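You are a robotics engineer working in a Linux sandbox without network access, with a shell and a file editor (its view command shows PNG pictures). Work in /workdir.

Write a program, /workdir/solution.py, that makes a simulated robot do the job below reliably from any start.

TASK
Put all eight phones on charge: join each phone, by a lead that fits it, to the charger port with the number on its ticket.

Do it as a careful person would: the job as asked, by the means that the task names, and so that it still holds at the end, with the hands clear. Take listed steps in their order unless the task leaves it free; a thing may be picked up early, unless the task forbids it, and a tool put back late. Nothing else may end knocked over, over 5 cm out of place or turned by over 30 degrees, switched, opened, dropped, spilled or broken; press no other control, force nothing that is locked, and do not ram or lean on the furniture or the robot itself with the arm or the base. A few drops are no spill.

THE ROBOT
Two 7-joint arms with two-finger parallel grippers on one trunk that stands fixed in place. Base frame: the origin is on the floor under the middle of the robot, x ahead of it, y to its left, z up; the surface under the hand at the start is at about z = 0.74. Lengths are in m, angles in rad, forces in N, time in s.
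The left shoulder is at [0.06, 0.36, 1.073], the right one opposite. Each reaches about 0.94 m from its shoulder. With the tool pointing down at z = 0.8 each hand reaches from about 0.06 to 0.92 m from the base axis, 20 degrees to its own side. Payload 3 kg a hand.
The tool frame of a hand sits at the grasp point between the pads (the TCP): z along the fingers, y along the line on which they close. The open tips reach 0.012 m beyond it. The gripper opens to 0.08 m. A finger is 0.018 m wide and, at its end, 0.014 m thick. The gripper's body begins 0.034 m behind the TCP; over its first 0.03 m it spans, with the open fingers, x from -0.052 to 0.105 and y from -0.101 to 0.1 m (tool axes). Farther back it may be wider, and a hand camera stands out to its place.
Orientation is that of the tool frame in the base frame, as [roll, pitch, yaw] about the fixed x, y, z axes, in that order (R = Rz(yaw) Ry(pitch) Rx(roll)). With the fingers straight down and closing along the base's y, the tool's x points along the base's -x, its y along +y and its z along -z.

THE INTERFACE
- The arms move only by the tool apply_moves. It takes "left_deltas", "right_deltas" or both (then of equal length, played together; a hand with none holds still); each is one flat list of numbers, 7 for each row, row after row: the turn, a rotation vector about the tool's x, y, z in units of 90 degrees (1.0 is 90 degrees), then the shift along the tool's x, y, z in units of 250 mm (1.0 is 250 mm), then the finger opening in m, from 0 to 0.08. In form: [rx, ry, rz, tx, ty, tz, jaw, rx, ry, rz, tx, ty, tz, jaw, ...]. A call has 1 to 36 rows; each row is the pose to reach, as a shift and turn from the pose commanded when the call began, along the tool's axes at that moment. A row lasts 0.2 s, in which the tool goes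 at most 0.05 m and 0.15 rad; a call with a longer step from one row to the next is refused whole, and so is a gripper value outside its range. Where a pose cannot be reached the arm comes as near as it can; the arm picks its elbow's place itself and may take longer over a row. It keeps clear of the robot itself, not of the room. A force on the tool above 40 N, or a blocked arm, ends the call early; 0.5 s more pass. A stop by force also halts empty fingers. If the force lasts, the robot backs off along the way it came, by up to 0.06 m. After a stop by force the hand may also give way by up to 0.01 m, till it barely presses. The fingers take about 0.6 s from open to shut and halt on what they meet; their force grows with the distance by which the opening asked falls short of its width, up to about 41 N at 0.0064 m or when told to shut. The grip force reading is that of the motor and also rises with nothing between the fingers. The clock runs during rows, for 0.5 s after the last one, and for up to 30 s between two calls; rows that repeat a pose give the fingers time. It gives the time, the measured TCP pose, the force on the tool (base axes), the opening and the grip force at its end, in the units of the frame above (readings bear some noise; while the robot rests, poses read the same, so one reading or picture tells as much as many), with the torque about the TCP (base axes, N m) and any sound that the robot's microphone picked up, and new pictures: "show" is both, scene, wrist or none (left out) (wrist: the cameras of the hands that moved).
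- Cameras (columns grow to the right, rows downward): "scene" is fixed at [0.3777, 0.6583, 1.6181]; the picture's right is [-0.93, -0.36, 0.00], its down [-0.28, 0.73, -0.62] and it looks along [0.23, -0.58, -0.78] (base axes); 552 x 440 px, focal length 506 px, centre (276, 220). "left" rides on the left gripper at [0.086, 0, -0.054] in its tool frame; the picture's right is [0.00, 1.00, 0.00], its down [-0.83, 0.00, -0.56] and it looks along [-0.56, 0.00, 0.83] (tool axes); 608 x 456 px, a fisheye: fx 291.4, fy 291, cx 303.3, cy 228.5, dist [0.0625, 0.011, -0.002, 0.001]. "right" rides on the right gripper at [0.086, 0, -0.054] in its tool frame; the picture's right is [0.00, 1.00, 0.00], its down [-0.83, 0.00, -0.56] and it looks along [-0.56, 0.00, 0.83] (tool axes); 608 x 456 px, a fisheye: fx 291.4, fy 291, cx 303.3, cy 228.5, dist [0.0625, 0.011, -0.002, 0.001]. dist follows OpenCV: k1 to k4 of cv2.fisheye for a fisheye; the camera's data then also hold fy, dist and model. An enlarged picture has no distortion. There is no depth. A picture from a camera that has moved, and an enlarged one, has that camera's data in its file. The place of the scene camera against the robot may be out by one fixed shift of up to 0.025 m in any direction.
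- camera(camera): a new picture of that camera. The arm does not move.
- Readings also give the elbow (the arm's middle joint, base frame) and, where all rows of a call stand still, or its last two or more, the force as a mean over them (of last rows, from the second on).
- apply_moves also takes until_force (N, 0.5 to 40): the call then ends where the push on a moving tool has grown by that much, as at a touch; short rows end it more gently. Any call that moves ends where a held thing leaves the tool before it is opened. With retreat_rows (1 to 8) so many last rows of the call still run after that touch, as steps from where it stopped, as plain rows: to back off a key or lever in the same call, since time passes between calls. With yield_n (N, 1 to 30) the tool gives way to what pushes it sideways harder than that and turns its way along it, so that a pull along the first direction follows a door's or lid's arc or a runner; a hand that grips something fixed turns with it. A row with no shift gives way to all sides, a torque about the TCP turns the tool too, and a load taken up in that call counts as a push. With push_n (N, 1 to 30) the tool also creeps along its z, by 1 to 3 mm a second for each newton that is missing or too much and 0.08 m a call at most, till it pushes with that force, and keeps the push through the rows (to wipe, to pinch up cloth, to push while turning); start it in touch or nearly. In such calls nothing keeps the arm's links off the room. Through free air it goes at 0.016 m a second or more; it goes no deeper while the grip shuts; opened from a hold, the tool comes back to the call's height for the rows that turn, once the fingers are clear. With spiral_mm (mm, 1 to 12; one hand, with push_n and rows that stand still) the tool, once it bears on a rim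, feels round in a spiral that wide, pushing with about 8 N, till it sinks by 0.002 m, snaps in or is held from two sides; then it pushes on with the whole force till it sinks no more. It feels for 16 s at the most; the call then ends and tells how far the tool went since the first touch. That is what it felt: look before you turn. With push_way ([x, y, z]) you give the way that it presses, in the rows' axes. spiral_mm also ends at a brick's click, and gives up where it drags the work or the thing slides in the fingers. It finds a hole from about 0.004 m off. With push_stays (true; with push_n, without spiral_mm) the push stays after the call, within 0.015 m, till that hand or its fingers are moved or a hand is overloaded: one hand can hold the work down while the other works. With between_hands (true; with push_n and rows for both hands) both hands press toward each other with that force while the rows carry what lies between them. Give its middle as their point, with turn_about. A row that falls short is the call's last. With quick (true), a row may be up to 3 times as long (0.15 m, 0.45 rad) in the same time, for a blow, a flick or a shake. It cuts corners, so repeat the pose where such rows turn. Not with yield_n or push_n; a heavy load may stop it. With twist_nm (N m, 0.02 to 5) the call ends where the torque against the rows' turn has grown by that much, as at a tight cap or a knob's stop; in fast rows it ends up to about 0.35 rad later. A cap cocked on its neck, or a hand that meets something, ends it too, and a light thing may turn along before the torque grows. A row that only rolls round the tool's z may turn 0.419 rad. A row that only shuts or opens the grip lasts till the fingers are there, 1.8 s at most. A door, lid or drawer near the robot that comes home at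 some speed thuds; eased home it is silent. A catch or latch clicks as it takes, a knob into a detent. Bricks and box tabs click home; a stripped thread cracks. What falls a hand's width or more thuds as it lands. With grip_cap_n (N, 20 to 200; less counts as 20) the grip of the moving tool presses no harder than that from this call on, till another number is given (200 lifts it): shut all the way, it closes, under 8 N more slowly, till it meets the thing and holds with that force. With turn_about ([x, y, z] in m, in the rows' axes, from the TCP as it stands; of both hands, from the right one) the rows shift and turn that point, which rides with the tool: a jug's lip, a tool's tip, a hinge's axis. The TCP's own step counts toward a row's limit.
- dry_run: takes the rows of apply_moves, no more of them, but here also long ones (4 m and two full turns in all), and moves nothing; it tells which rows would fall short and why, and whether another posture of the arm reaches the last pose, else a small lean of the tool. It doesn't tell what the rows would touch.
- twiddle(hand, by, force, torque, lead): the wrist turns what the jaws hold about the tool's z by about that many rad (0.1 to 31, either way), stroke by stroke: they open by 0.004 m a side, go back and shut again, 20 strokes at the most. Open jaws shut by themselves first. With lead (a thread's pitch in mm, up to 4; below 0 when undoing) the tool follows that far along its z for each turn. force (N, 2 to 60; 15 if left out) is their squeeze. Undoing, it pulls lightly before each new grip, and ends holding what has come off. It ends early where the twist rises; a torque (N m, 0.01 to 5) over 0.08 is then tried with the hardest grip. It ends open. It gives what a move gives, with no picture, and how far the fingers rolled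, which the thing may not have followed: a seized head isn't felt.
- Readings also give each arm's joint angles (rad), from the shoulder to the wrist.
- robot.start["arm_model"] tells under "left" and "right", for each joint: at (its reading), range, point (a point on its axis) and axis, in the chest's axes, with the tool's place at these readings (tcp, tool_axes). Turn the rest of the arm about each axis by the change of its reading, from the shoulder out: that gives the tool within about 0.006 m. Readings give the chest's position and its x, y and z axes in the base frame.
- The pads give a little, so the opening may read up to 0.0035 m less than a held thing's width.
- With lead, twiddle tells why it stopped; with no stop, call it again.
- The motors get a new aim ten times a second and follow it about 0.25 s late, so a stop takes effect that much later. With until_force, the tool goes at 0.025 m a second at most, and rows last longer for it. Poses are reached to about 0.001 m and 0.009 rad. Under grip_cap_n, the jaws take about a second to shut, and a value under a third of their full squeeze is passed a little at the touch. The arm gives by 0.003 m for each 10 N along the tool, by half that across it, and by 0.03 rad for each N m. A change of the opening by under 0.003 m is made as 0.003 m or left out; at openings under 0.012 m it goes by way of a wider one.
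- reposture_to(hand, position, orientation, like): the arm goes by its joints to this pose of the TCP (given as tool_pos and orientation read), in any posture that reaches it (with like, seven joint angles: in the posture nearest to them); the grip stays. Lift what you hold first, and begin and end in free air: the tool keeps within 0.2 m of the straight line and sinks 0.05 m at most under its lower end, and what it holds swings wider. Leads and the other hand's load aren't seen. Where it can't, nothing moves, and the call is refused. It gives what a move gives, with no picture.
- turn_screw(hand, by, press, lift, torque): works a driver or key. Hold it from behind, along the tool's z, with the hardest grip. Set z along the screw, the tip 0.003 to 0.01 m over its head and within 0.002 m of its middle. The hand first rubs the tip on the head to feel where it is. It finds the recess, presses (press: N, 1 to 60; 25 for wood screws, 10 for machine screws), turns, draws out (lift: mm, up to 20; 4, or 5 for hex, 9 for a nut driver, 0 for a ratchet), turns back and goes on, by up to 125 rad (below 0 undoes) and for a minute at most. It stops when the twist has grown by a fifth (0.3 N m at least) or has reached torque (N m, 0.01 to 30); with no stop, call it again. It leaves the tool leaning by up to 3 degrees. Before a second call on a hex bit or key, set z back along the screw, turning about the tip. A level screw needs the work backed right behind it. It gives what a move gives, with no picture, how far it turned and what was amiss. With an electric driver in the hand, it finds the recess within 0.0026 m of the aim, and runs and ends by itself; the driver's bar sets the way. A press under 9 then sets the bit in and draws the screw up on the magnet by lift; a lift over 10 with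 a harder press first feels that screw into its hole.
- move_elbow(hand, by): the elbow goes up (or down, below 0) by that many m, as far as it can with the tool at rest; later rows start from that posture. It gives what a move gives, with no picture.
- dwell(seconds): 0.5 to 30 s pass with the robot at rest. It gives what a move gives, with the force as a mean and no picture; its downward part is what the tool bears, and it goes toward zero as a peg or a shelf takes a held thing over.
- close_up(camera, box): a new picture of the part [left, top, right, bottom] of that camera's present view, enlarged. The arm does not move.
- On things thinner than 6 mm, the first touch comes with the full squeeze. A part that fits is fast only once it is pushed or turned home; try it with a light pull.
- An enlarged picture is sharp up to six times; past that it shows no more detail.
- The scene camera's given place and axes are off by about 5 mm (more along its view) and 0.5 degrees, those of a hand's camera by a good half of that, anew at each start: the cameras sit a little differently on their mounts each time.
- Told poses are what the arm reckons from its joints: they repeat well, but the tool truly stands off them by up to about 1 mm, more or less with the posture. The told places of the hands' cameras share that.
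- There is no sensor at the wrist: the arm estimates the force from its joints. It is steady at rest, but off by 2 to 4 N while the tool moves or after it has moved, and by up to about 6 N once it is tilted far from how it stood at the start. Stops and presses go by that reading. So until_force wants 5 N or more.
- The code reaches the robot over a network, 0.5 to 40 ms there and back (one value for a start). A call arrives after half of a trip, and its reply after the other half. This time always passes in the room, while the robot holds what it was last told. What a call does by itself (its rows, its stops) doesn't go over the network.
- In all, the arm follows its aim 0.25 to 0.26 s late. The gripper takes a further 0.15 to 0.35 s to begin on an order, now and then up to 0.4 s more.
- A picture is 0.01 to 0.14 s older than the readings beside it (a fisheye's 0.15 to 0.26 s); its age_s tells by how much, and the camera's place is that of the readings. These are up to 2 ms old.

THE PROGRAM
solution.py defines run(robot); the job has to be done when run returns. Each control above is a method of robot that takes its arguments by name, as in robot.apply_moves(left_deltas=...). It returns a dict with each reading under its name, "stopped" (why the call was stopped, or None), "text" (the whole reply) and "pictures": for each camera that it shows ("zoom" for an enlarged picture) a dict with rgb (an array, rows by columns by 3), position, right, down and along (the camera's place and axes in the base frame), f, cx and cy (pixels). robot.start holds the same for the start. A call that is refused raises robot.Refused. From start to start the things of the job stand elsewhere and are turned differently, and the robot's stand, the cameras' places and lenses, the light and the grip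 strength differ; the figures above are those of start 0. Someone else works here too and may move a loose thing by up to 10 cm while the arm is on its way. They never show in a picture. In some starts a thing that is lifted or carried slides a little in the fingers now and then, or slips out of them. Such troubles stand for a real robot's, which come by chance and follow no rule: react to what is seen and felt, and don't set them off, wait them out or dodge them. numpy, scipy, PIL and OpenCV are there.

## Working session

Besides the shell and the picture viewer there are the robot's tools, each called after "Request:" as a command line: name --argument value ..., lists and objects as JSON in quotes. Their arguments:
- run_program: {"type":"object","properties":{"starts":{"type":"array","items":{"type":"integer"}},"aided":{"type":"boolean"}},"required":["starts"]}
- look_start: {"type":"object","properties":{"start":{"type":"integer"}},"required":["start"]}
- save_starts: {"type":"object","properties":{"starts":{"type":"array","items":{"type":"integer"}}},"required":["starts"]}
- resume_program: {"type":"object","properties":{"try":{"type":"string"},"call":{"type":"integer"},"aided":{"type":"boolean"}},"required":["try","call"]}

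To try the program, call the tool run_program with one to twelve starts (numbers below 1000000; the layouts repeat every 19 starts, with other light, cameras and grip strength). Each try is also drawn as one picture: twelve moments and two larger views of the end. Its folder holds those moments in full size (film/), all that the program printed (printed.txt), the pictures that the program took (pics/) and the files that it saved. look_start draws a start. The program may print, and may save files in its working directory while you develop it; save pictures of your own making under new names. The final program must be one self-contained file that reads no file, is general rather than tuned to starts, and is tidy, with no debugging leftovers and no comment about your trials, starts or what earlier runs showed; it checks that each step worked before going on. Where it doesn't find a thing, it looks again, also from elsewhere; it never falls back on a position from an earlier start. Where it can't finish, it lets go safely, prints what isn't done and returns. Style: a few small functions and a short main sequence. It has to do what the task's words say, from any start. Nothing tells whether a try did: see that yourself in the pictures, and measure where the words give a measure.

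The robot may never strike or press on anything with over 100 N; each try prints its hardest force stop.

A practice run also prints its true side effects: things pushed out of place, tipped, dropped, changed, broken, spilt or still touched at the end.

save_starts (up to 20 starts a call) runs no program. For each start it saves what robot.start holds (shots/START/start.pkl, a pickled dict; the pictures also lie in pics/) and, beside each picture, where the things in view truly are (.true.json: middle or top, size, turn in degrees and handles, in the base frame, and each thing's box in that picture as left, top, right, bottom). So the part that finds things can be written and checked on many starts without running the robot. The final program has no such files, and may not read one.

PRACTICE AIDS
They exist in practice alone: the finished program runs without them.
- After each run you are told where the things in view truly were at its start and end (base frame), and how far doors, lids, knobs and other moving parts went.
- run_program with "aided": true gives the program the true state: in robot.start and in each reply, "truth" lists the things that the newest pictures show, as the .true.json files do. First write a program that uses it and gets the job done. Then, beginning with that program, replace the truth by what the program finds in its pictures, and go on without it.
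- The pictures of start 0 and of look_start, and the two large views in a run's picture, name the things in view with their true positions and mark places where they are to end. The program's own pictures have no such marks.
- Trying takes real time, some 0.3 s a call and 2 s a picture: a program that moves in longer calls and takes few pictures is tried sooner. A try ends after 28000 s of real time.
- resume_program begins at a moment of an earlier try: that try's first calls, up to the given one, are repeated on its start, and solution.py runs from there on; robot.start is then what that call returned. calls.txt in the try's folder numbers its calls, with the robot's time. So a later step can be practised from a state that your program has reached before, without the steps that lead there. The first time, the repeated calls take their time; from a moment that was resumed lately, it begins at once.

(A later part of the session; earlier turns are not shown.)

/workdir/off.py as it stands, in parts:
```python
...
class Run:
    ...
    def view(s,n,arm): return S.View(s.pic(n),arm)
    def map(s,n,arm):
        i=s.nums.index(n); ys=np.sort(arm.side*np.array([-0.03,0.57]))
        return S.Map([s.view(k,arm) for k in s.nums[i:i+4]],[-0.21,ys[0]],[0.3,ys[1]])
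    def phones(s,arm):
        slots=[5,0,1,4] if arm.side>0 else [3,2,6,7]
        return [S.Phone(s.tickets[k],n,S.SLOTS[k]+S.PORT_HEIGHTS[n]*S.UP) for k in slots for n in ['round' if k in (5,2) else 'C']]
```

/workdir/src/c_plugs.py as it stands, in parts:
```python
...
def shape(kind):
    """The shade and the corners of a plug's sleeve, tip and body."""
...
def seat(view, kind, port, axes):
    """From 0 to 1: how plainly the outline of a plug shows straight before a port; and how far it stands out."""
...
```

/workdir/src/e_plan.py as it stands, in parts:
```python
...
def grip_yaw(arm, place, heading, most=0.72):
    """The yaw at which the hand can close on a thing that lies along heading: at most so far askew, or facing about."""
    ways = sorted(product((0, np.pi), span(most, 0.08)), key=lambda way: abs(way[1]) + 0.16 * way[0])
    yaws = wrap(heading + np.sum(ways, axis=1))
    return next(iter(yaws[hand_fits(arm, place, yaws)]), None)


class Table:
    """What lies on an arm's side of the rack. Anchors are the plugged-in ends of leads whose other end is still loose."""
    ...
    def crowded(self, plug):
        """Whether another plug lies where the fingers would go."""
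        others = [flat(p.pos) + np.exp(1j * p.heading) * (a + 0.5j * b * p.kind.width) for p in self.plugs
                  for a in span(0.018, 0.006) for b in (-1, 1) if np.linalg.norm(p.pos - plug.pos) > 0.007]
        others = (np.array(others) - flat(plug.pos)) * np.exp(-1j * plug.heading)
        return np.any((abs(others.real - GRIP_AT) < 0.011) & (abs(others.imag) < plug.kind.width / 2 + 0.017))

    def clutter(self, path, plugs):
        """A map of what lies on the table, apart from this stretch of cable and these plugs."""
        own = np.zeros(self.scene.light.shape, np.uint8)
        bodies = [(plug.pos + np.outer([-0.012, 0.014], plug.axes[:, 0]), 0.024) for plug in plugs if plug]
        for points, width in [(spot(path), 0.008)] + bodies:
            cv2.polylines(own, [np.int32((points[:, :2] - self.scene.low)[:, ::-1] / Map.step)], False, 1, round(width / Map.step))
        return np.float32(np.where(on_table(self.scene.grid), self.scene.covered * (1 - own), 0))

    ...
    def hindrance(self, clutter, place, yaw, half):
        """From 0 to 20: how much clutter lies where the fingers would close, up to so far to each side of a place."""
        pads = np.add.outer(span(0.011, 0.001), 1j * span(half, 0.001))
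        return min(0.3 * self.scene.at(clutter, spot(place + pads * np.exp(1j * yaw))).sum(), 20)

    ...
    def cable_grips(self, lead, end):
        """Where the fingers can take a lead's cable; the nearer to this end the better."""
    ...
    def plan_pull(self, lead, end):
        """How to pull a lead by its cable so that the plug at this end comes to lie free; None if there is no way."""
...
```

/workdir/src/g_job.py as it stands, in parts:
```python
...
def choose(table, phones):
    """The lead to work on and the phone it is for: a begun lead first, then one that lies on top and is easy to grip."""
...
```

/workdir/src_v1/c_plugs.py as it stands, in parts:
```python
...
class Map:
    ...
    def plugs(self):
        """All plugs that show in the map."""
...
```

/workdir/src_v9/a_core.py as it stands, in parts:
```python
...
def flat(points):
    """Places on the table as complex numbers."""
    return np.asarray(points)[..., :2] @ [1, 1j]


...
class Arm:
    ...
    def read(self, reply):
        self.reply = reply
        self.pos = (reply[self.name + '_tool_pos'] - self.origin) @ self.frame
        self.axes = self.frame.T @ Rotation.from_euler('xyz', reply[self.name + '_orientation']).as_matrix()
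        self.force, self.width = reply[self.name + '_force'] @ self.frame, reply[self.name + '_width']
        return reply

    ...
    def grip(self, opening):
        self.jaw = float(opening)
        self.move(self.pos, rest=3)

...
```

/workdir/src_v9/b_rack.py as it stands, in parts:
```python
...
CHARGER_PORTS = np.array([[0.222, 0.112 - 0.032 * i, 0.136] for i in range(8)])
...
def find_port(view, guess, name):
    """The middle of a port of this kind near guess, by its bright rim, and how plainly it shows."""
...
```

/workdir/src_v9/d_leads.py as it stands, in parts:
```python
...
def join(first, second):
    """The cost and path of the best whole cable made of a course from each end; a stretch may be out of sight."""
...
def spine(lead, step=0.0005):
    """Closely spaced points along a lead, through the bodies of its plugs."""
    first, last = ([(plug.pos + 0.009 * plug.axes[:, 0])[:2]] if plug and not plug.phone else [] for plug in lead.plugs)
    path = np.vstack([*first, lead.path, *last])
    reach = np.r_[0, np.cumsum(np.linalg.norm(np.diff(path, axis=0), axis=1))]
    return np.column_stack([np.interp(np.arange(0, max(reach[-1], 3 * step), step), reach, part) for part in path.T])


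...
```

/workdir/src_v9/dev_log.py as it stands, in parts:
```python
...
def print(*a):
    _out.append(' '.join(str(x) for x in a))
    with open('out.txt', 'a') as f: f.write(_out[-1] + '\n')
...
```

View /workdir/view/t69.png

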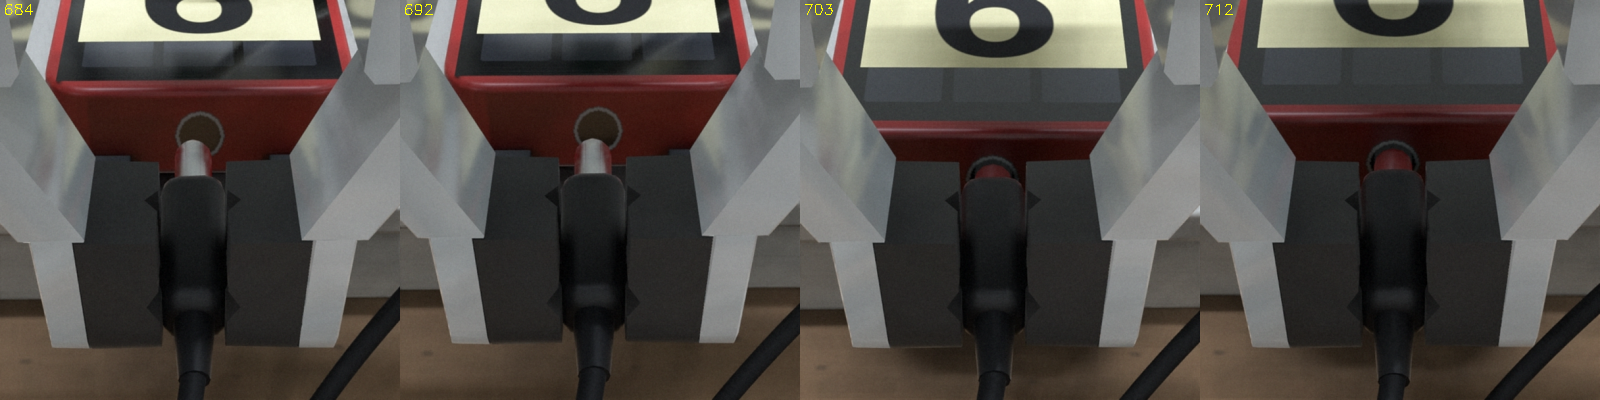

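View /workdir/view/t67.png

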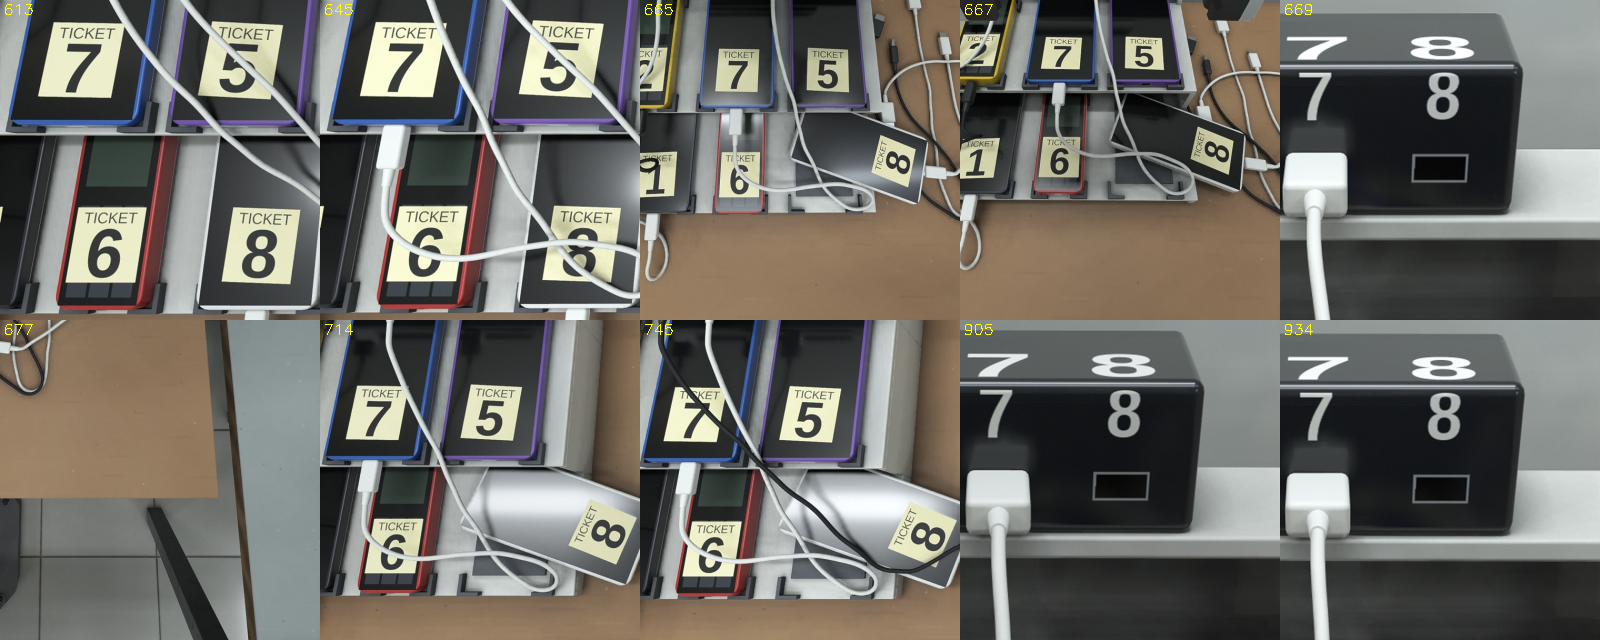

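```bash
cd /workdir; cat src/e_plan.py; sed -n '/^def find_port/,/^def [a-z_]*(/p' src/*.py | head -40; grep -n "^KINDS\|^PLAIN\|^BODY\|^GRIP_AT\|^Kind" -A3 src/[a-c]_*.py | head -40; cat > t1.py <<'E'
from off import *
r=Run('091_start67'); R=r.arms[1]
K=S.KINDS
for n,num in ((669,8),(751,8),(848,8),(905,8),(934,8),(752,6),(753,7)):
    v=r.view(n,R); p=S.CHARGER_PORTS[num-1]
    print(n,num,S.seat(v,K[0] if num!=6 else K[2],p,np.eye(3)),S.find_port(v,p,'A')[1])
print([n for n in r.nums if 640<n<680])
m=r.map(646,R); m2=r.map(677,R)
cv2.imwrite('view/t.png',np.uint8(np.hstack([m.rgb[::-1,::-1,::-1],m2.rgb[::-1,::-1,::-1]]).clip(0,255))[::1,::1])
E
python t1.py; sed -n 660,705p runs/091_start67/calls.txt | tr '\n' ';'
```

```text
# ---------------------------------------------------------------- where the hand can grip

# What stands in the hand's way, each as (front, least and most distance from the rack's middle line, top).
OBSTACLES = [(-0.04, -1, 0.14, 0.04), (-0.003, -1, 0.186, 0.04),    # the lower row's plugs and step
             (0.06, -1, 0.14, 0.09), (0.097, -1, 0.186, 0.09),      # the upper row's
             (0.185, -1, 0.186, 0.2),                               # the charger with its plugs
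             (0.325, -1, 9, 9), (0.278, 0.5, 9, 9)]                 # the wall, and the door frame beyond the table
GRIP_AT = -0.007    # where the fingers take a plug, from the middle of its body: its front stays free for the other hand
Grip = namedtuple('Grip', 'cost length place yaw opening')      # on a cable, at this length from a plug
Pull = namedtuple('Pull', 'cost grip goal yaw')


def outline(rear, front, half):
    """Points round a box that lies under the hand, along and across its heading."""
    corners = np.array([rear - 1j * half, front - 1j * half, front + 1j * half, rear + 1j * half])
    return np.concatenate([np.linspace(a, b, int(abs(b - a) / 0.007) + 1, endpoint=False) for a, b in zip(corners, np.roll(corners, -1))])


GRIPPER, FINGERS = np.r_[outline(-0.026, 0.026, 0.102), outline(-0.105, 0.052, 0.017)], outline(-0.009, 0.009, 0.028)


def hand_fits(arm, places, yaws, height=FINGER_TIP, margin=0.005):
    """Whether the upright hand can stand at this height over these places, turned to these yaws."""
    places, yaws = np.asarray(places), wrap(np.asarray(yaws))
    fits = (abs(places - arm.shoulder) > NEAR) & (arm.side * yaws > -2.7) & (arm.side * yaws < 1.9)
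    for part, bottom in ((GRIPPER, height + 0.034), (FINGERS, height - FINGER_TIP)):
        points = places[..., None] + np.exp(1j * yaws)[..., None] * part
        x, y = points.real + margin, abs(points.imag) - margin
        for front, inner, outer, top in OBSTACLES:
            fits = fits & ~((x > front) & (y > inner) & (y < outer) & (top > bottom)).any(-1)
    return fits


def grip_yaw(arm, place, heading, most=0.72):
    """The yaw at which the hand can close on a thing that lies along heading: at most so far askew, or facing about."""
    ways = sorted(product((0, np.pi), span(most, 0.08)), key=lambda way: abs(way[1]) + 0.16 * way[0])
    yaws = wrap(heading + np.sum(ways, axis=1))
    return next(iter(yaws[hand_fits(arm, place, yaws)]), None)


class Table:
    """What lies on an arm's side of the rack. Anchors are the plugged-in ends of leads whose other end is still loose."""

    def __init__(self, arm, scene, anchors, shades, former, tried):
        self.arm, self.scene, self.tried, sights = arm, scene, tried, scene.sights()
        self.plugs = [sight[0] for sight in sights if sight[0].score > 1.9]
        self.leads = find_leads(scene, sights + [[anchor] for anchor in anchors], former, shades)

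    def crowded(self, plug):
        """Whether another plug lies where the fingers would go."""
        others = [flat(p.pos) + np.exp(1j * p.heading) * (a + 0.5j * b * p.kind.width) for p in self.plugs
                  for a in span(0.018, 0.006) for b in (-1, 1) if np.linalg.norm(p.pos - plug.pos) > 0.007]
        others = (np.array(others) - flat(plug.pos)) * np.exp(-1j * plug.heading)
        return np.any((abs(others.real - GRIP_AT) < 0.011) & (abs(others.imag) < plug.kind.width / 2 + 0.017))

    def clutter(self, path, plugs):
        """A map of what lies on the table, apart from this stretch of cable and these plugs."""
        own = np.zeros(self.scene.light.shape, np.uint8)
        bodies = [(plug.pos + np.outer([-0.012, 0.014], plug.axes[:, 0]), 0.024) for plug in plugs if plug]
        for points, width in [(spot(path), 0.008)] + bodies:
            cv2.polylines(own, [np.int32((points[:, :2] - self.scene.low)[:, ::-1] / Map.step)], False, 1, round(width / Map.step))
        return np.float32(np.where(on_table(self.scene.grid), self.scene.covered * (1 - own), 0))

    def crowding(self, path, plugs):
        """A map of how bad each place is to leave a plug at."""
        clutter, grid = self.clutter(path, plugs), self.scene.grid
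        near = cv2.GaussianBlur(cv2.resize(clutter, None, fx=0.25, fy=0.25, interpolation=cv2.INTER_AREA), (0, 0), 7)
        return (25 * cv2.resize(near, clutter.shape[::-1])
                + 10 * ~on_table(grid, 0.012) + 2 * ~on_table(grid, 0.035) + 0.5 * ~on_table(grid, 0.06))

    def tries(self, place):
        """How often the fingers have gone for this place since the last plug went in."""
        return sum(abs(place - other) < 0.012 for other in self.tried)

    def hindrance(self, clutter, place, yaw, half):
        """From 0 to 20: how much clutter lies where the fingers would close, up to so far to each side of a place."""
        pads = np.add.outer(span(0.011, 0.001), 1j * span(half, 0.001))
        return min(0.3 * self.scene.at(clutter, spot(place + pads * np.exp(1j * yaw))).sum(), 20)

    def awkward(self, lead):
        """From 0 to 1.5: how hard it is to get hold of a lead's charger end."""
        plug = lead.plugs[0]
        if not plug or self.crowded(plug) or grip_yaw(self.arm, flat(plug.pos), plug.heading, 0.48) is None:
            return 1.5
        clutter = self.clutter(flat(spine(lead, STRIDE))[:20], [plug])
        return 0.06 * self.hindrance(clutter, flat(plug.pos + GRIP_AT * plug.axes[:, 0]), plug.heading, 0.024)

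    def cable_grips(self, lead, end):
        """Where the fingers can take a lead's cable; the nearer to this end the better."""
        path, other, grips = flat(spine(lead, STRIDE))[::1 - 2 * end], lead.plugs[1 - end], []
        clutter = self.clutter(path, lead.plugs)
        finished = np.min([self.clutter(flat(spine(loose, STRIDE)), loose.plugs) for loose in self.leads], axis=0)
        for i in range(10, min(len(path) - (10 if other else 3), 26 if other and other.phone else 99), 2):
            place, heading = path[i], wrap(2 * np.angle(path[i + 2] - path[i - 2])) / 2
            yaw = grip_yaw(self.arm, place, heading, 0.96)
            if yaw is not None and on_table(spot(place), 0.01):
                slant = abs(np.tan(yaw - heading))
                opening = max(0.015, 0.006 + 0.02 * slant)
                own = (np.r_[path[:i - 6], path[i + 7:]] - place) * np.exp(-1j * yaw)
                cost = self.hindrance(clutter, place, yaw, opening / 2 + 0.0145) + 3 * slant + 8 * self.tries(place)
                cost += 90 * (self.hindrance(finished, place, yaw, opening / 2 + 0.004) > 4)
                cost += 10 * np.any((abs(own.real) < 0.011) & (abs(own.imag) < opening / 2 + 0.0155))
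                grips.append(Grip(cost + 8 * i * STRIDE, i * STRIDE - 0.009, place, yaw, opening))
        return grips

    def faults(self, plug, length, goals, crowding):
        """How badly a plug will lie once its cable, held at this length from it, is pulled to each of the goals."""
        away = flat(plug.pos) - goals
        places = np.where(abs(away) > length, goals + away * length / abs(away), flat(plug.pos))
        headings = plug.heading + wrap(np.angle(away) - plug.heading) * ramp(abs(away) - length, 0, 0.04)
        return (self.scene.at(crowding, spot(places)) + 6 * ~hand_fits(self.arm, places, headings)
                + 2 * ~hand_fits(self.arm, places, headings, margin=0.025))

    def plan_pull(self, lead, end):
        """How to pull a lead by its cable so that the plug at this end comes to lie free; None if there is no way."""
        plug, other, pulls = lead.plugs[end], lead.plugs[1 - end], []
        path, goals = flat(spine(lead, STRIDE))[::1 - 2 * end], self.places(-0.08, 0.24, 0.2, 0.46, 0.02)
        crowdings = [self.crowding(path[:30], [plug]), self.crowding(path, lead.plugs)]
        for grip in self.cable_grips(lead, end):
            cost, length, place, yaw, _ = grip
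            twist = wrap(np.angle((flat(plug.pos) - goals) / (flat(plug.pos) - place)))
            yaws = yaw + np.clip(twist, -0.9, 0.9)
            cost += 6 * abs(goals - place) + 3 * ramp(abs(twist), 0.9, 1.6) + self.faults(plug, length, goals, crowdings[length > 0.13])
            cost += 99 * (abs(flat(plug.pos) - goals) < length + 0.025) + 99 * (abs(twist) > 1.6)
            for share in (0.33, 0.67, 1):
                cost += 99 * ~hand_fits(self.arm, place + share * (goals - place), yaw + share * (yaws - yaw))
            if other and other.phone:
                cost += 99 * (abs(goals - flat(other.phone.ports[0])) > LEAD_LENGTH - length - 0.025)
            pulls.append(Pull(cost.min(), grip, goals[cost.argmin()], yaws[cost.argmin()]))
        return min((pull for pull in pulls if pull.cost < 90), key=lambda pull: pull.cost, default=None)

    def places(self, front, back, inner, outer, step):
        """A grid of places on this side of the table."""
        return np.add.outer(np.arange(front, back + step / 2, step), 1j * self.arm.side * np.arange(inner, outer + step / 2, step)).ravel()

    def free_place(self, lead, yaw, port=None):
        """A free place to lay an end of this lead at, where the hand fits at this yaw, and within the cable's reach of a port."""
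        places = self.places(0.02, 0.16, 0.33, 0.39, 0.01)
        cost = self.scene.at(self.crowding(flat(spine(lead, STRIDE)), lead.plugs), spot(places))
        cost += 6 * abs(places - 0.1 - 0.38j * self.arm.side) + 99 * ~hand_fits(self.arm, places, yaw, margin=0.025)
        if port is not None:
            cost += 50 * ramp(abs(places - flat(port)), 0.38, 0.48)
        return places[np.argmin(cost + [0.5 * self.tries(place) for place in places])]
def find_port(view, guess, name):
    """The middle of a port of this kind near guess, by its bright rim, and how plainly it shows."""
    step, within, (width, height) = 0.0001, 0.0025, PORT_SIZES[name]
    face = np.log(view.sample(plane(guess, UP, [0, 1, 0], *[span(0.009 + within, step)] * 2)).min(-1) + 15)
    y, z = np.meshgrid(span(0.009, step), span(0.009, step))
    beside, above = abs(y) - width / 2, abs(z) - height / 2
    outside = np.hypot(y, z) - width / 2 if name == 'round' else np.maximum(beside, above)
    score = 1
    for side in ((beside > above) & (y > 0), (beside > above) & (y < 0), (beside <= above) & (z > 0), (beside <= above) & (z < 0)):
        bands = [np.float32(side * np.exp(-0.5 * ((outside - at) / 0.00018) ** 2)) for at in (-0.0004, 0.0003, 0.001)]
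        inner, rim, outer = (cv2.matchTemplate(face, band / band.sum(), cv2.TM_CCORR) for band in bands)
        score = score * (np.maximum(rim - inner, 0) + np.maximum(rim - outer, 0)) ** 0.25
    row, col = peak(score) * step - within
    return guess + [0, col, row], score.max()


def park(arm):
src/b_rack.py:8:PLAIN = 0.6                                     # how plainly an empty port shows at least
src/b_rack.py-9-PORT_SIZES = {'C': (0.0099, 0.0037), 'round': (0.0069, 0.0069), 'A': (0.0127, 0.0052)}
src/b_rack.py-10-CHARGER_PORTS = np.array([[0.222, 0.112 - 0.032 * i, 0.136] for i in range(8)])
src/b_rack.py-11-Ticket = namedtuple('Ticket', 'number middle face')
--
src/c_plugs.py:4:Kind = namedtuple('Kind', 'name shade width height tip tip_width tip_height')
src/c_plugs.py-5-WHITE, BLACK, METAL = range(3)
src/c_plugs.py:6:KINDS = [Kind('A', WHITE, 0.016, 0.008, 0.009, 0.012, 0.0045), Kind('C', WHITE, 0.012, 0.007, 0.0066, 0.0083, 0.0025),
src/c_plugs.py-7-         Kind('A', BLACK, 0.016, 0.008, 0.009, 0.012, 0.0045), Kind('round', BLACK, 0.0094, 0.0094, 0.009, 0.0055, 0.0055)]
src/c_plugs.py:8:BODY, SLEEVE = 0.012, 0.009     # half the length of a plug's body; the length of the sleeve behind it
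src/c_plugs.py-9-
src/c_plugs.py-10-
src/c_plugs.py-11-def ring(x, width, height, bevel):
669 8 (np.float32(0.5972761), np.float64(-0.002)) 1.448149
751 8 (np.float32(0.5825449), np.float64(0.0)) 1.4398589
848 8 (np.float32(0.5875), np.float64(-0.001)) 1.4168288
905 8 (np.float32(0.5722501), np.float64(-0.002)) 1.2439182
934 8 (np.float32(0.5625), np.float64(-0.0015)) 1.2553669
752 6 (np.float32(0.8273479), np.float64(0.0025)) 0.20162553
753 7 (np.float32(0.8860391), np.float64(-0.002)) 0.2501379
[645, 646, 647, 648, 649, 665, 667, 669, 670, 671, 674, 677, 678, 679]
660 988.4 s close_up;661 988.5 s close_up;662 988.5 s close_up;663 988.5 s close_up;664 995.8 s apply_moves;665 997.3 s apply_moves;666 997.4 s close_up;667 998.9 s apply_moves;668 998.9 s close_up;669 1003.1 s apply_moves;670 1004.5 s apply_moves;671 1006.2 s apply_moves;672 1007.4 s apply_moves;673 1009.7 s apply_moves;674 1013.8 s apply_moves;675 1016.1 s apply_moves;676 1018.2 s apply_moves;677 1022.8 s apply_moves;678 1023.5 s apply_moves;679 1025.2 s apply_moves;680 1025.3 s close_up;681 1026.2 s apply_moves;682 1028.9 s apply_moves;683 1032.3 s apply_moves;684 1033.3 s apply_moves;685 1034.6 s apply_moves;686 1035.8 s apply_moves;687 1038.9 s apply_moves;688 1039.6 s apply_moves;689 1039.7 s close_up;690 1042.4 s apply_moves;691 1042.4 s close_up;692 1044.2 s apply_moves;693 1044.2 s close_up;694 1045.8 s apply_moves;695 1045.8 s close_up;696 1045.8 s close_up;697 1045.9 s close_up;698 1045.9 s close_up;699 1047.6 s apply_moves;700 1049.2 s apply_moves;701 1049.2 s close_up;702 1052.0 s apply_moves;703 1052.7 s apply_moves;704 1052.8 s close_up;705 1052.8 s close_up;
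```

```bash
cd /workdir; python - <<'E'
import glob,re
for f in sorted(glob.glob('runs/0[78]*_start*/printed.txt')):
    L=open(f).read().splitlines()
    for i,l in enumerate(L):
        if l.startswith('push') and 'snap' not in l and (i+1>=len(L) or not L[i+1].startswith('push')):
            m=re.search(r'\[\s*(-?[\d.]+)',l)
            if m and float(m.group(1))>2.0:
                j=i
                while L[j].startswith('push'): j-=1
                nxt=next((x for x in L[i:] if x.startswith('Ticket') or x.startswith('Looking')),'')
                print(f.split('/')[1],'|',' ; '.join(re.sub(r'\s+',' ',x)[5:40] for x in L[j+1:i+1]),'=>',L[i+1][:50],'=>',nxt[:50])
E
```

```text
(no output)
```

View /workdir/view/t.png

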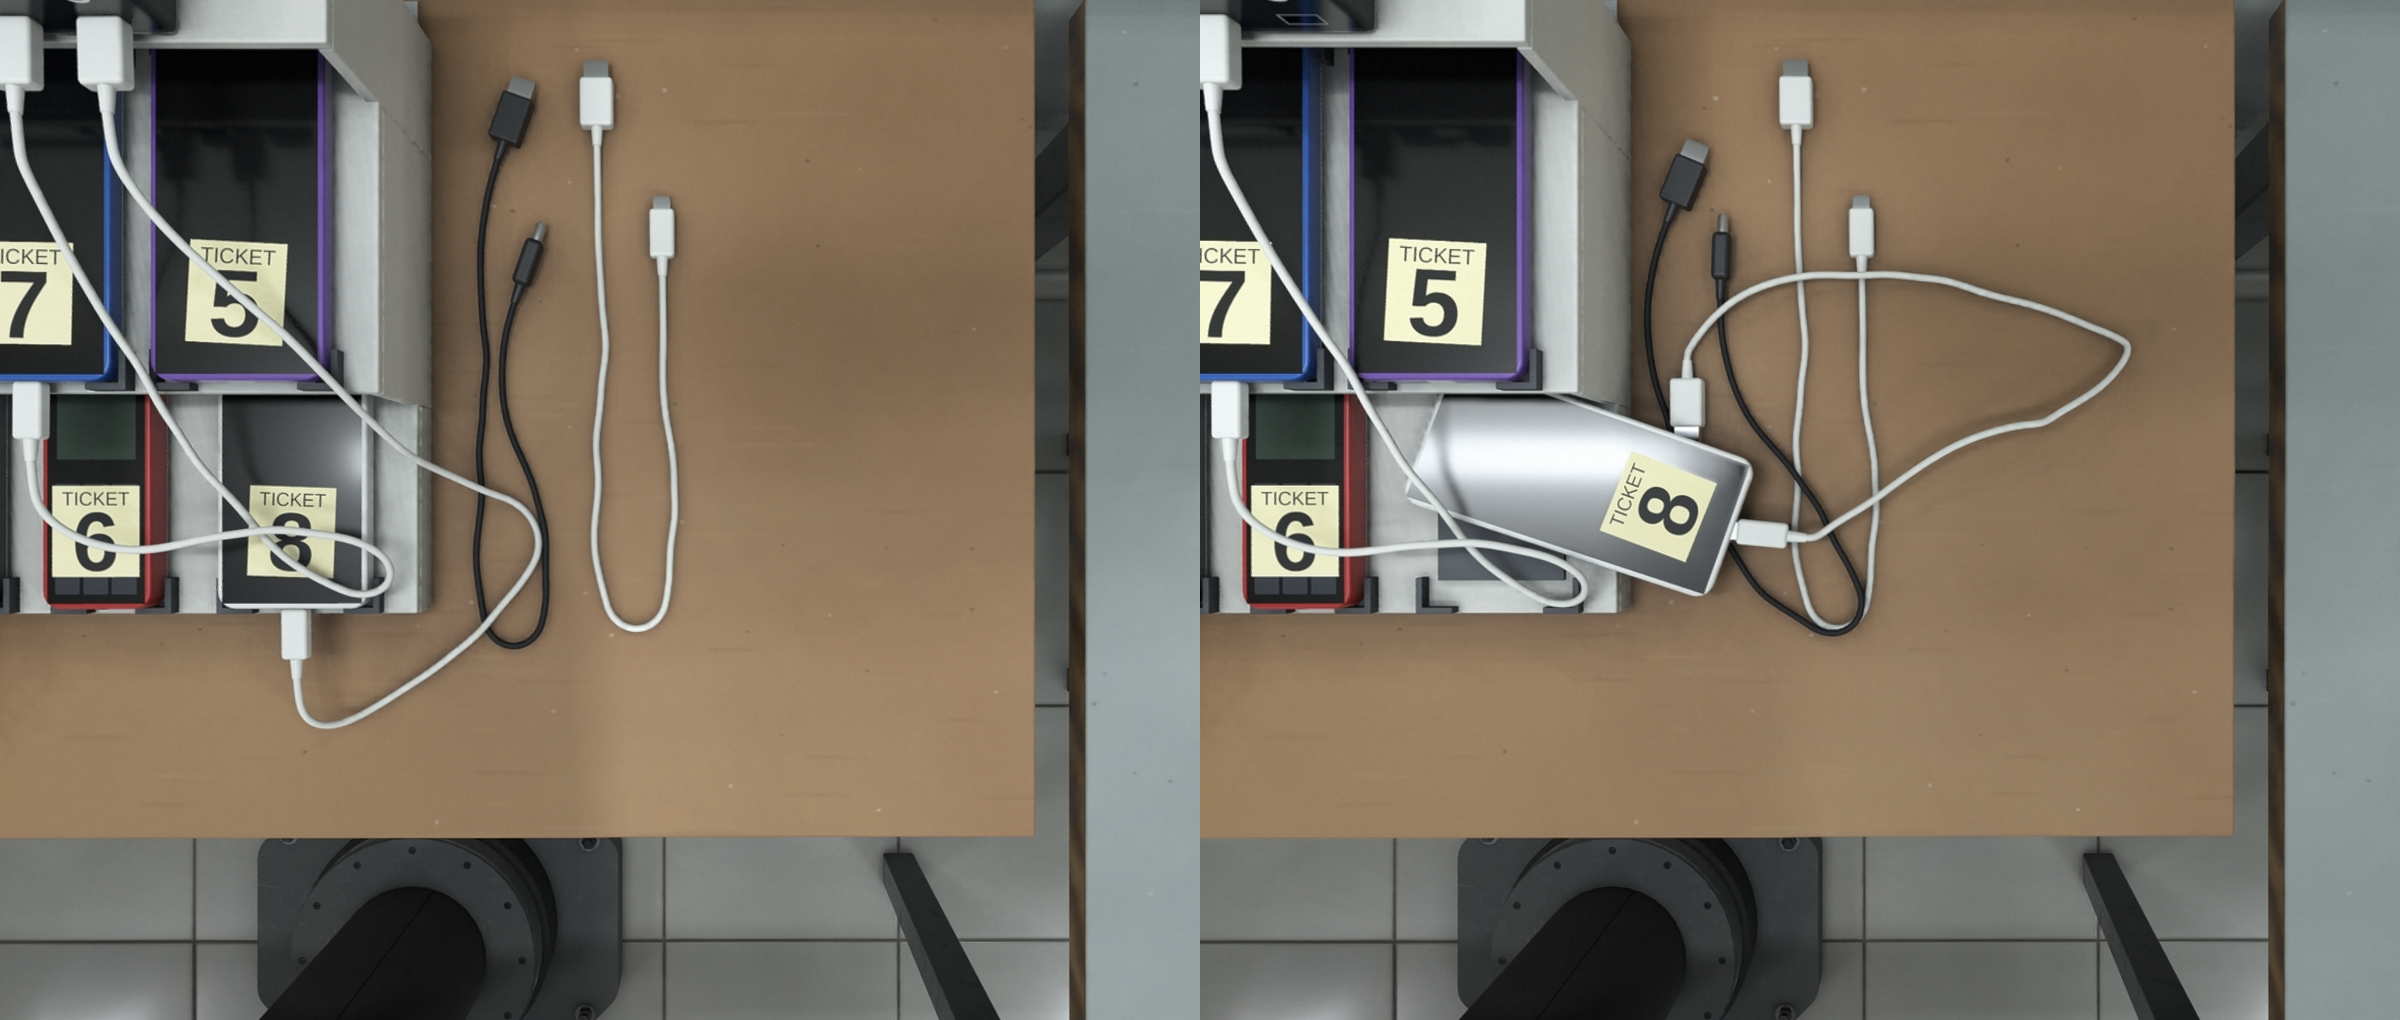

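```bash
cd /workdir; cat > t2.py <<'E'
from off import *
r=Run('091_start67'); R=r.arms[1]
m=r.map(646,R)
t=S.Table(R,m,[],[S.BLACK,S.WHITE],[],[])
ph=r.phones(R)
for p in ph:
    print(p.number,p.kinds[1].name)
    if p.number in (7,8): p.seated=[True,True]
lead,phone=S.choose(t,ph); print(phone.number,lead.shade,lead.burden,[p.pos for p in lead.plugs])
plug=lead.plugs[0]; print('yaw',S.grip_yaw(R,S.flat(plug.pos),plug.heading),t.crowded(plug))
pull=t.plan_pull(lead,0); print(pull)
fin=np.min([t.clutter(S.flat(S.spine(l,S.STRIDE)),l.plugs) for l in t.leads],axis=0)
for g in t.cable_grips(lead,0): print(round(g.cost,1),np.round(g.place,3),round(g.yaw,2),round(g.opening,3),round(t.hindrance(fin,g.place,g.yaw,g.opening/2+0.004),1))
im=np.uint8(m.rgb.clip(0,255)).copy(); im[fin>0.5]=(255,0,0)
c=lambda z:tuple(np.int32((np.array([z.real,z.imag])-m.low)/m.step)[::-1].tolist())
if pull: cv2.circle(im,c(pull.grip.place),8,(0,255,0),2); cv2.line(im,c(pull.grip.place),c(pull.goal),(0,255,0),1)
cv2.imwrite('view/t.png',im[::-1,::-1,::-1])
E
python t2.py; sed -n '/^def on_table/,/^$/p' src/c_plugs.py; for f in runs/089*/printed.txt runs/08[5-8]*/printed.txt; do grep -c push $f; done | tr '\n' ' '; grep -h "^push" runs/089_start52/printed.txt | head -8
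```

```text
8 C
6 round
7 C
5 C
6 1 0.0 [array([ 0.239, -0.226,  0.004]), array([ 0.168, -0.235,  0.005])]
yaw None False
Pull(cost=np.float64(12.115889497553505), grip=Grip(cost=np.float64(9.652478049476764), length=0.23099999999999998, place=np.complex128(0.010981591988151261-0.209701048282098j), yaw=np.float64(1.0475188859905442), opening=np.float64(0.03456714981847221)), goal=np.complex128(-0.08-0.4599999999999999j), yaw=np.float64(1.7510665025038605))
9.7 (0.011-0.21j) 1.05 0.035 0.0
114.6 (0.001-0.211j) 0.85 0.024 20
112.3 (-0.009-0.212j) 0.39 0.015 20
112.2 (-0.018-0.217j) 0.74 0.015 19.2
16.2 (-0.023-0.225j) 1.43 0.015 0.6
14.8 (-0.02-0.235j) -0.98 0.015 0.0
21.4 (-0.012-0.241j) -0.45 0.015 0.0
22.5 (-0.003-0.243j) -0.15 0.015 1.5
112.6 (0.007-0.244j) -0.01 0.015 14.7
112.6 (0.017-0.243j) 0.05 0.015 19.3
109.0 (0.027-0.243j) 0.07 0.015 16.3
111.8 (0.037-0.242j) 0.11 0.015 18.4
112.9 (0.047-0.24j) 0.27 0.015 20
113.0 (0.056-0.237j) 0.39 0.015 12.9
24.4 (0.065-0.233j) 0.4 0.015 0.7
def on_table(points, margin=0.0):
    """Whether points lie over the table's free top."""
    x, y = points[..., 0], abs(points[..., 1])
    return (x > -0.116 + margin) & (x < 0.293 - margin) & (y < 0.485 - margin) & ((y > 0.19 + margin) | (x < -0.006 - margin))
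0 0 0 0 0 0 0 0 0 0 
```

View /workdir/view/t.png

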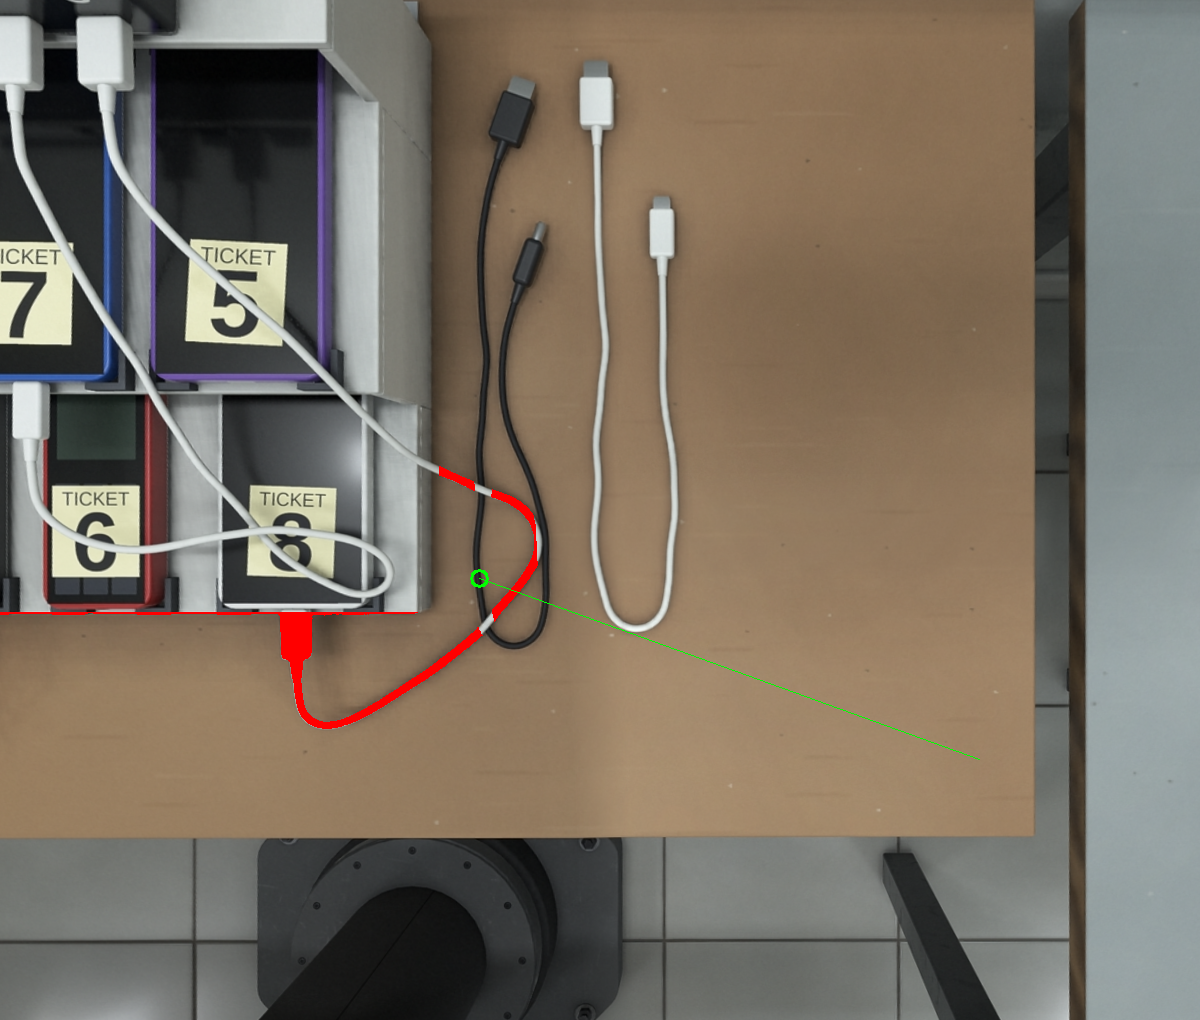

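```bash
cd /workdir; sed -n 580,640p runs/091_start67/calls.txt | tr '\n' ';' | sed 's/apply_moves/m/g;s/close_up/c/g'; echo; python -c "
import cv2,numpy as np
a=[cv2.imread('runs/091_start67/film/'+f) for f in ('08_781s.png','09_915s.png')]
print(a[0].shape); cv2.imwrite('view/t.png',np.hstack([cv2.resize(i,None,fx=900/i.shape[1],fy=900/i.shape[1]) for i in a]))"; grep -l "^push\|push " runs/0[6-8]*/printed.txt | wc -l; head -c 1500 runs/089_start52/printed.txt; ls runs/089_start52
```

```text
580 862.8 s m;581 864.1 s m;582 864.1 s c;583 865.1 s m;584 867.7 s m;585 870.9 s m;586 871.8 s m;587 873.1 s m;588 874.2 s m;589 875.7 s m;590 878.8 s m;591 879.5 s m;592 879.6 s c;593 879.6 s c;594 879.7 s c;595 879.7 s c;596 879.8 s c;597 885.0 s m;598 886.5 s m;599 888.3 s m;600 889.7 s m;601 891.5 s m;602 892.4 s m;603 895.6 s m;604 896.8 s m;605 903.7 s m;606 904.9 s m;607 907.2 s m;608 909.8 s m;609 912.3 s m;610 915.0 s m;611 915.0 s c;612 917.5 s m;613 917.6 s c;614 920.1 s m;615 920.1 s c;616 920.1 s c;617 920.2 s c;618 921.8 s m;619 923.4 s m;620 923.4 s c;621 926.2 s m;622 927.0 s m;623 927.0 s c;624 927.0 s c;625 927.1 s c;626 927.1 s c;627 934.5 s m;628 936.1 s m;629 937.9 s m;630 939.3 s m;631 940.9 s m;632 941.6 s m;633 949.3 s m;634 950.4 s m;635 952.0 s m;636 953.1 s m;637 954.6 s m;638 957.3 s m;639 959.8 s reposture_to;640 960.5 s m;
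(400, 640, 3)
0
calls.txt
film
film.png
log.pkl
nzoom.txt
out.txt
pics
printed.txt
solution.py
state.pkl
```

View /workdir/view/t.png

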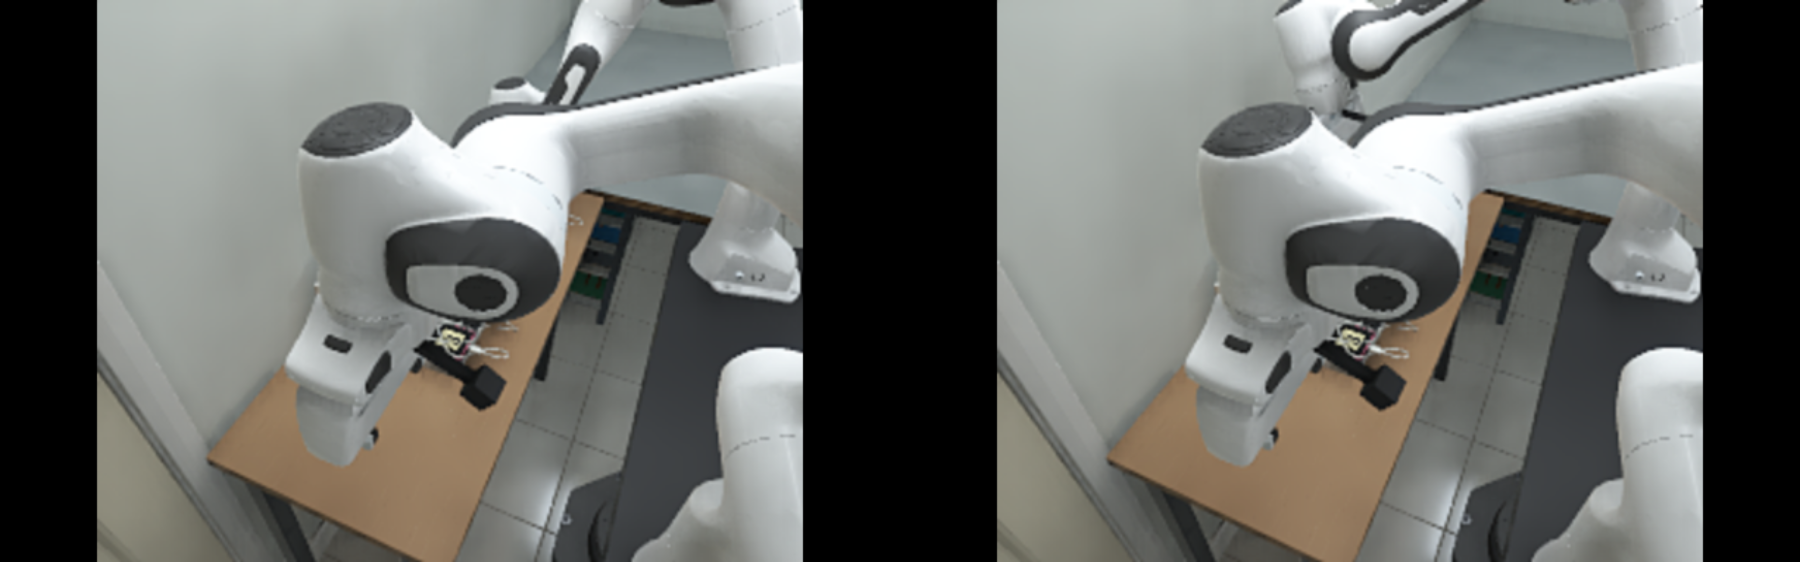

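```bash
cd /workdir; python - <<'E'
import glob,re
n=0
for f in sorted(glob.glob('runs/0[678]*_start*/out.txt')):
    L=open(f).read().splitlines()
    for i,l in enumerate(L):
        if l.startswith('push') and (i+1>=len(L) or not L[i+1].startswith('push')):
            n+=1
            if 'snap' in l: continue
            m=re.search(r'\[\s*(-?[\d.]+)',l)
            if m and float(m.group(1))>2.0:
                j=i
                while L[j].startswith('push'): j-=1
                nxt=next((x for x in L[i:] if x.startswith('Ticket') or x.startswith('Looking')),'')
                print(f.split('/')[1],'|',' ; '.join(re.sub(r'\s+',' ',x)[5:32] for x in L[j+1:i+1]),'=>',L[i+1][:44],'=>',nxt[:50])
print(n)
E
```

```text
068_start46 | 9 True [ 4.5 -0.4 -0.6] [] ; 24 True [ 6.3 0.1 -0.9] [] ; 33 False [ 6.6 0.1 -1.2] [] => #58 port lift 0.4 aside 0.6 score 0.83 0.011 => 
068_start46 | 9 True [ 5.5 -0. -1.1] [] ; 24 False [ 6.8 -0.2 -1. ] [ ; 33 False [13.4 -0.1 -2.9] [ => #61 port lift -3.4 aside 2.1 score 0.33 0.01 => 
068_start46 | 9 True [ 9.9 -0.1 1.5] [] ; 24 False [12.8 -1.3 0.5] [] => #65 port lift 0.2 aside 0.8 score 1.00 0.011 => 
068_start46 | 9 True [ 3.2 -0.3 1. ] [] ; 24 True [ 8.4 0.3 -0.7] [] ; 33 False [ 8.6 0.6 -0.8] [] => #89 port lift -0.8 aside 0.7 score 0.29 0.01 => 
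068_start46 | 9 True [8.9 0.3 0.3] [] ; 24 False [11. -0.2 0.4] [] => #163 port lift -3.0 aside -0.2 score 0.79 0. => 
068_start46 | 9 True [8.3 0.3 0.2] [] ; 24 False [10.9 -0.1 0.4] [] => #169 port lift -2.6 aside -0.4 score 0.80 0. => 
068_start48 | 9 True [-2.2 -1.2 0.2] [] ; 24 False [ 6.3 0.4 -2.2] [] ; 33 False [11.3 0. -4.1] [] => #60 port lift 1.6 aside 0.3 score 0.25 0.011 => 
068_start49 | 9 True [ 0.1 0.1 -1. ] [] ; 24 True [ 3.8 0.5 -0.8] [] ; 33 False [ 6.3 0.2 -1.3] [] => #19 port lift -0.2 aside 1.4 score 0.79 0.01 => 
068_start50 | 9 True [ 2.4 0.1 -0.3] ['he ; 24 True [ 4. -0.1 -0.3] ['h ; 33 True [ 5.7 -0.1 -1.2] [' => #143 port lift -3.8 aside 0.4 score 0.61 0.0 => 
082_start41 | 9 True [ 5.4 0. -0.1] [] ; 24 True [ 8.2 -0.6 -0.5] [] ; 33 False [ 8.3 -0.6 -0.7] [ => #15 port lift -2.2 aside -1.1 score 0.75 0.0 => 
082_start45 | 9 True [10.5 -0. 1. ] [] ; 24 False [16.2 -0.2 1.2] [] => #36 port lift -2.0 aside -0.1 score 0.91 0.0 => 
082_start46 | 9 True [ 2.1 -0.3 0.4] ['he ; 24 True [ 4.1 -0.3 0.8] ['h ; 33 True [ 7.6 -0.4 0.6] ['h => #100 port lift -4.8 aside 0.2 score 0.41 0.0 => 
082_start51 | 9 True [ 1.5 -0.1 0.4] [] ; 24 True [4.9 0. 0.1] [] ; 33 False [10.9 -0.1 -0.7] [ => #23 port lift -3.0 aside -0.4 score 0.74 0.0 => 
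082_start51 | 9 True [ 3.9 -0.3 -0. ] [] ; 24 True [ 4.1 -0.8 -0.2] [] ; 33 False [ 9.9 -1.1 -3.1] [ => #25 port lift -0.4 aside -0.9 score 0.88 0.0 => 
082_start51 | 9 True [12.3 0.5 -1.2] [] ; 24 False [12.4 0.4 -1.2] [] ; 33 False [14.7 0.6 -1.8] [] => helper [-0.7  0.8 -0.5] False roll 0.06 => 
082_start51 | 9 True [-0.9 0.3 0.2] [] ; 24 True [ 2.9 -0.2 -1.1] [] ; 33 True [ 7.2 0.4 -1.3] [] => #37 port lift -1.4 aside -0.5 score 0.43 0.0 => 
082_start51 | 9 True [ 2.4 -0.1 -1.2] ['h ; 24 True [ 4.3 -0.1 -0.9] [' ; 33 False [10. -0.1 -1.3] [' => #108 port lift -2.6 aside -0.3 score 0.74 0. => 
082_start51 | 9 True [ 5.1 -0.2 0. ] ['he ; 24 True [ 5.2 -0.2 0.1] ['h ; 33 False [ 9.8 -0.6 -2.6] [ => #110 port lift 0.6 aside -0.4 score 0.66 0.0 => 
082_start51 | 9 True [10.6 -0.7 -0.2] ['h ; 24 True [10.8 -0.6 -0.7] [' ; 33 False [12.6 0.2 -1.7] [' => helper [ 0.5  1.3 -0.7] False roll 0.00 => 
089_start53 | 9 True [2.3 0.1 0.6] [] ; 24 True [ 8.1 0.7 -0.9] [] ; 33 False [10.5 0.5 -1.4] [] => #125 port lift -4.6 aside 0.2 score 0.78 0.0 => 
089_start53 | 9 True [12.5 0.2 -0.7] [] ; 24 False [14. 0.2 -0.5] [] => #130 port lift -4.0 aside 0.1 score 0.85 0.0 => 
287
```

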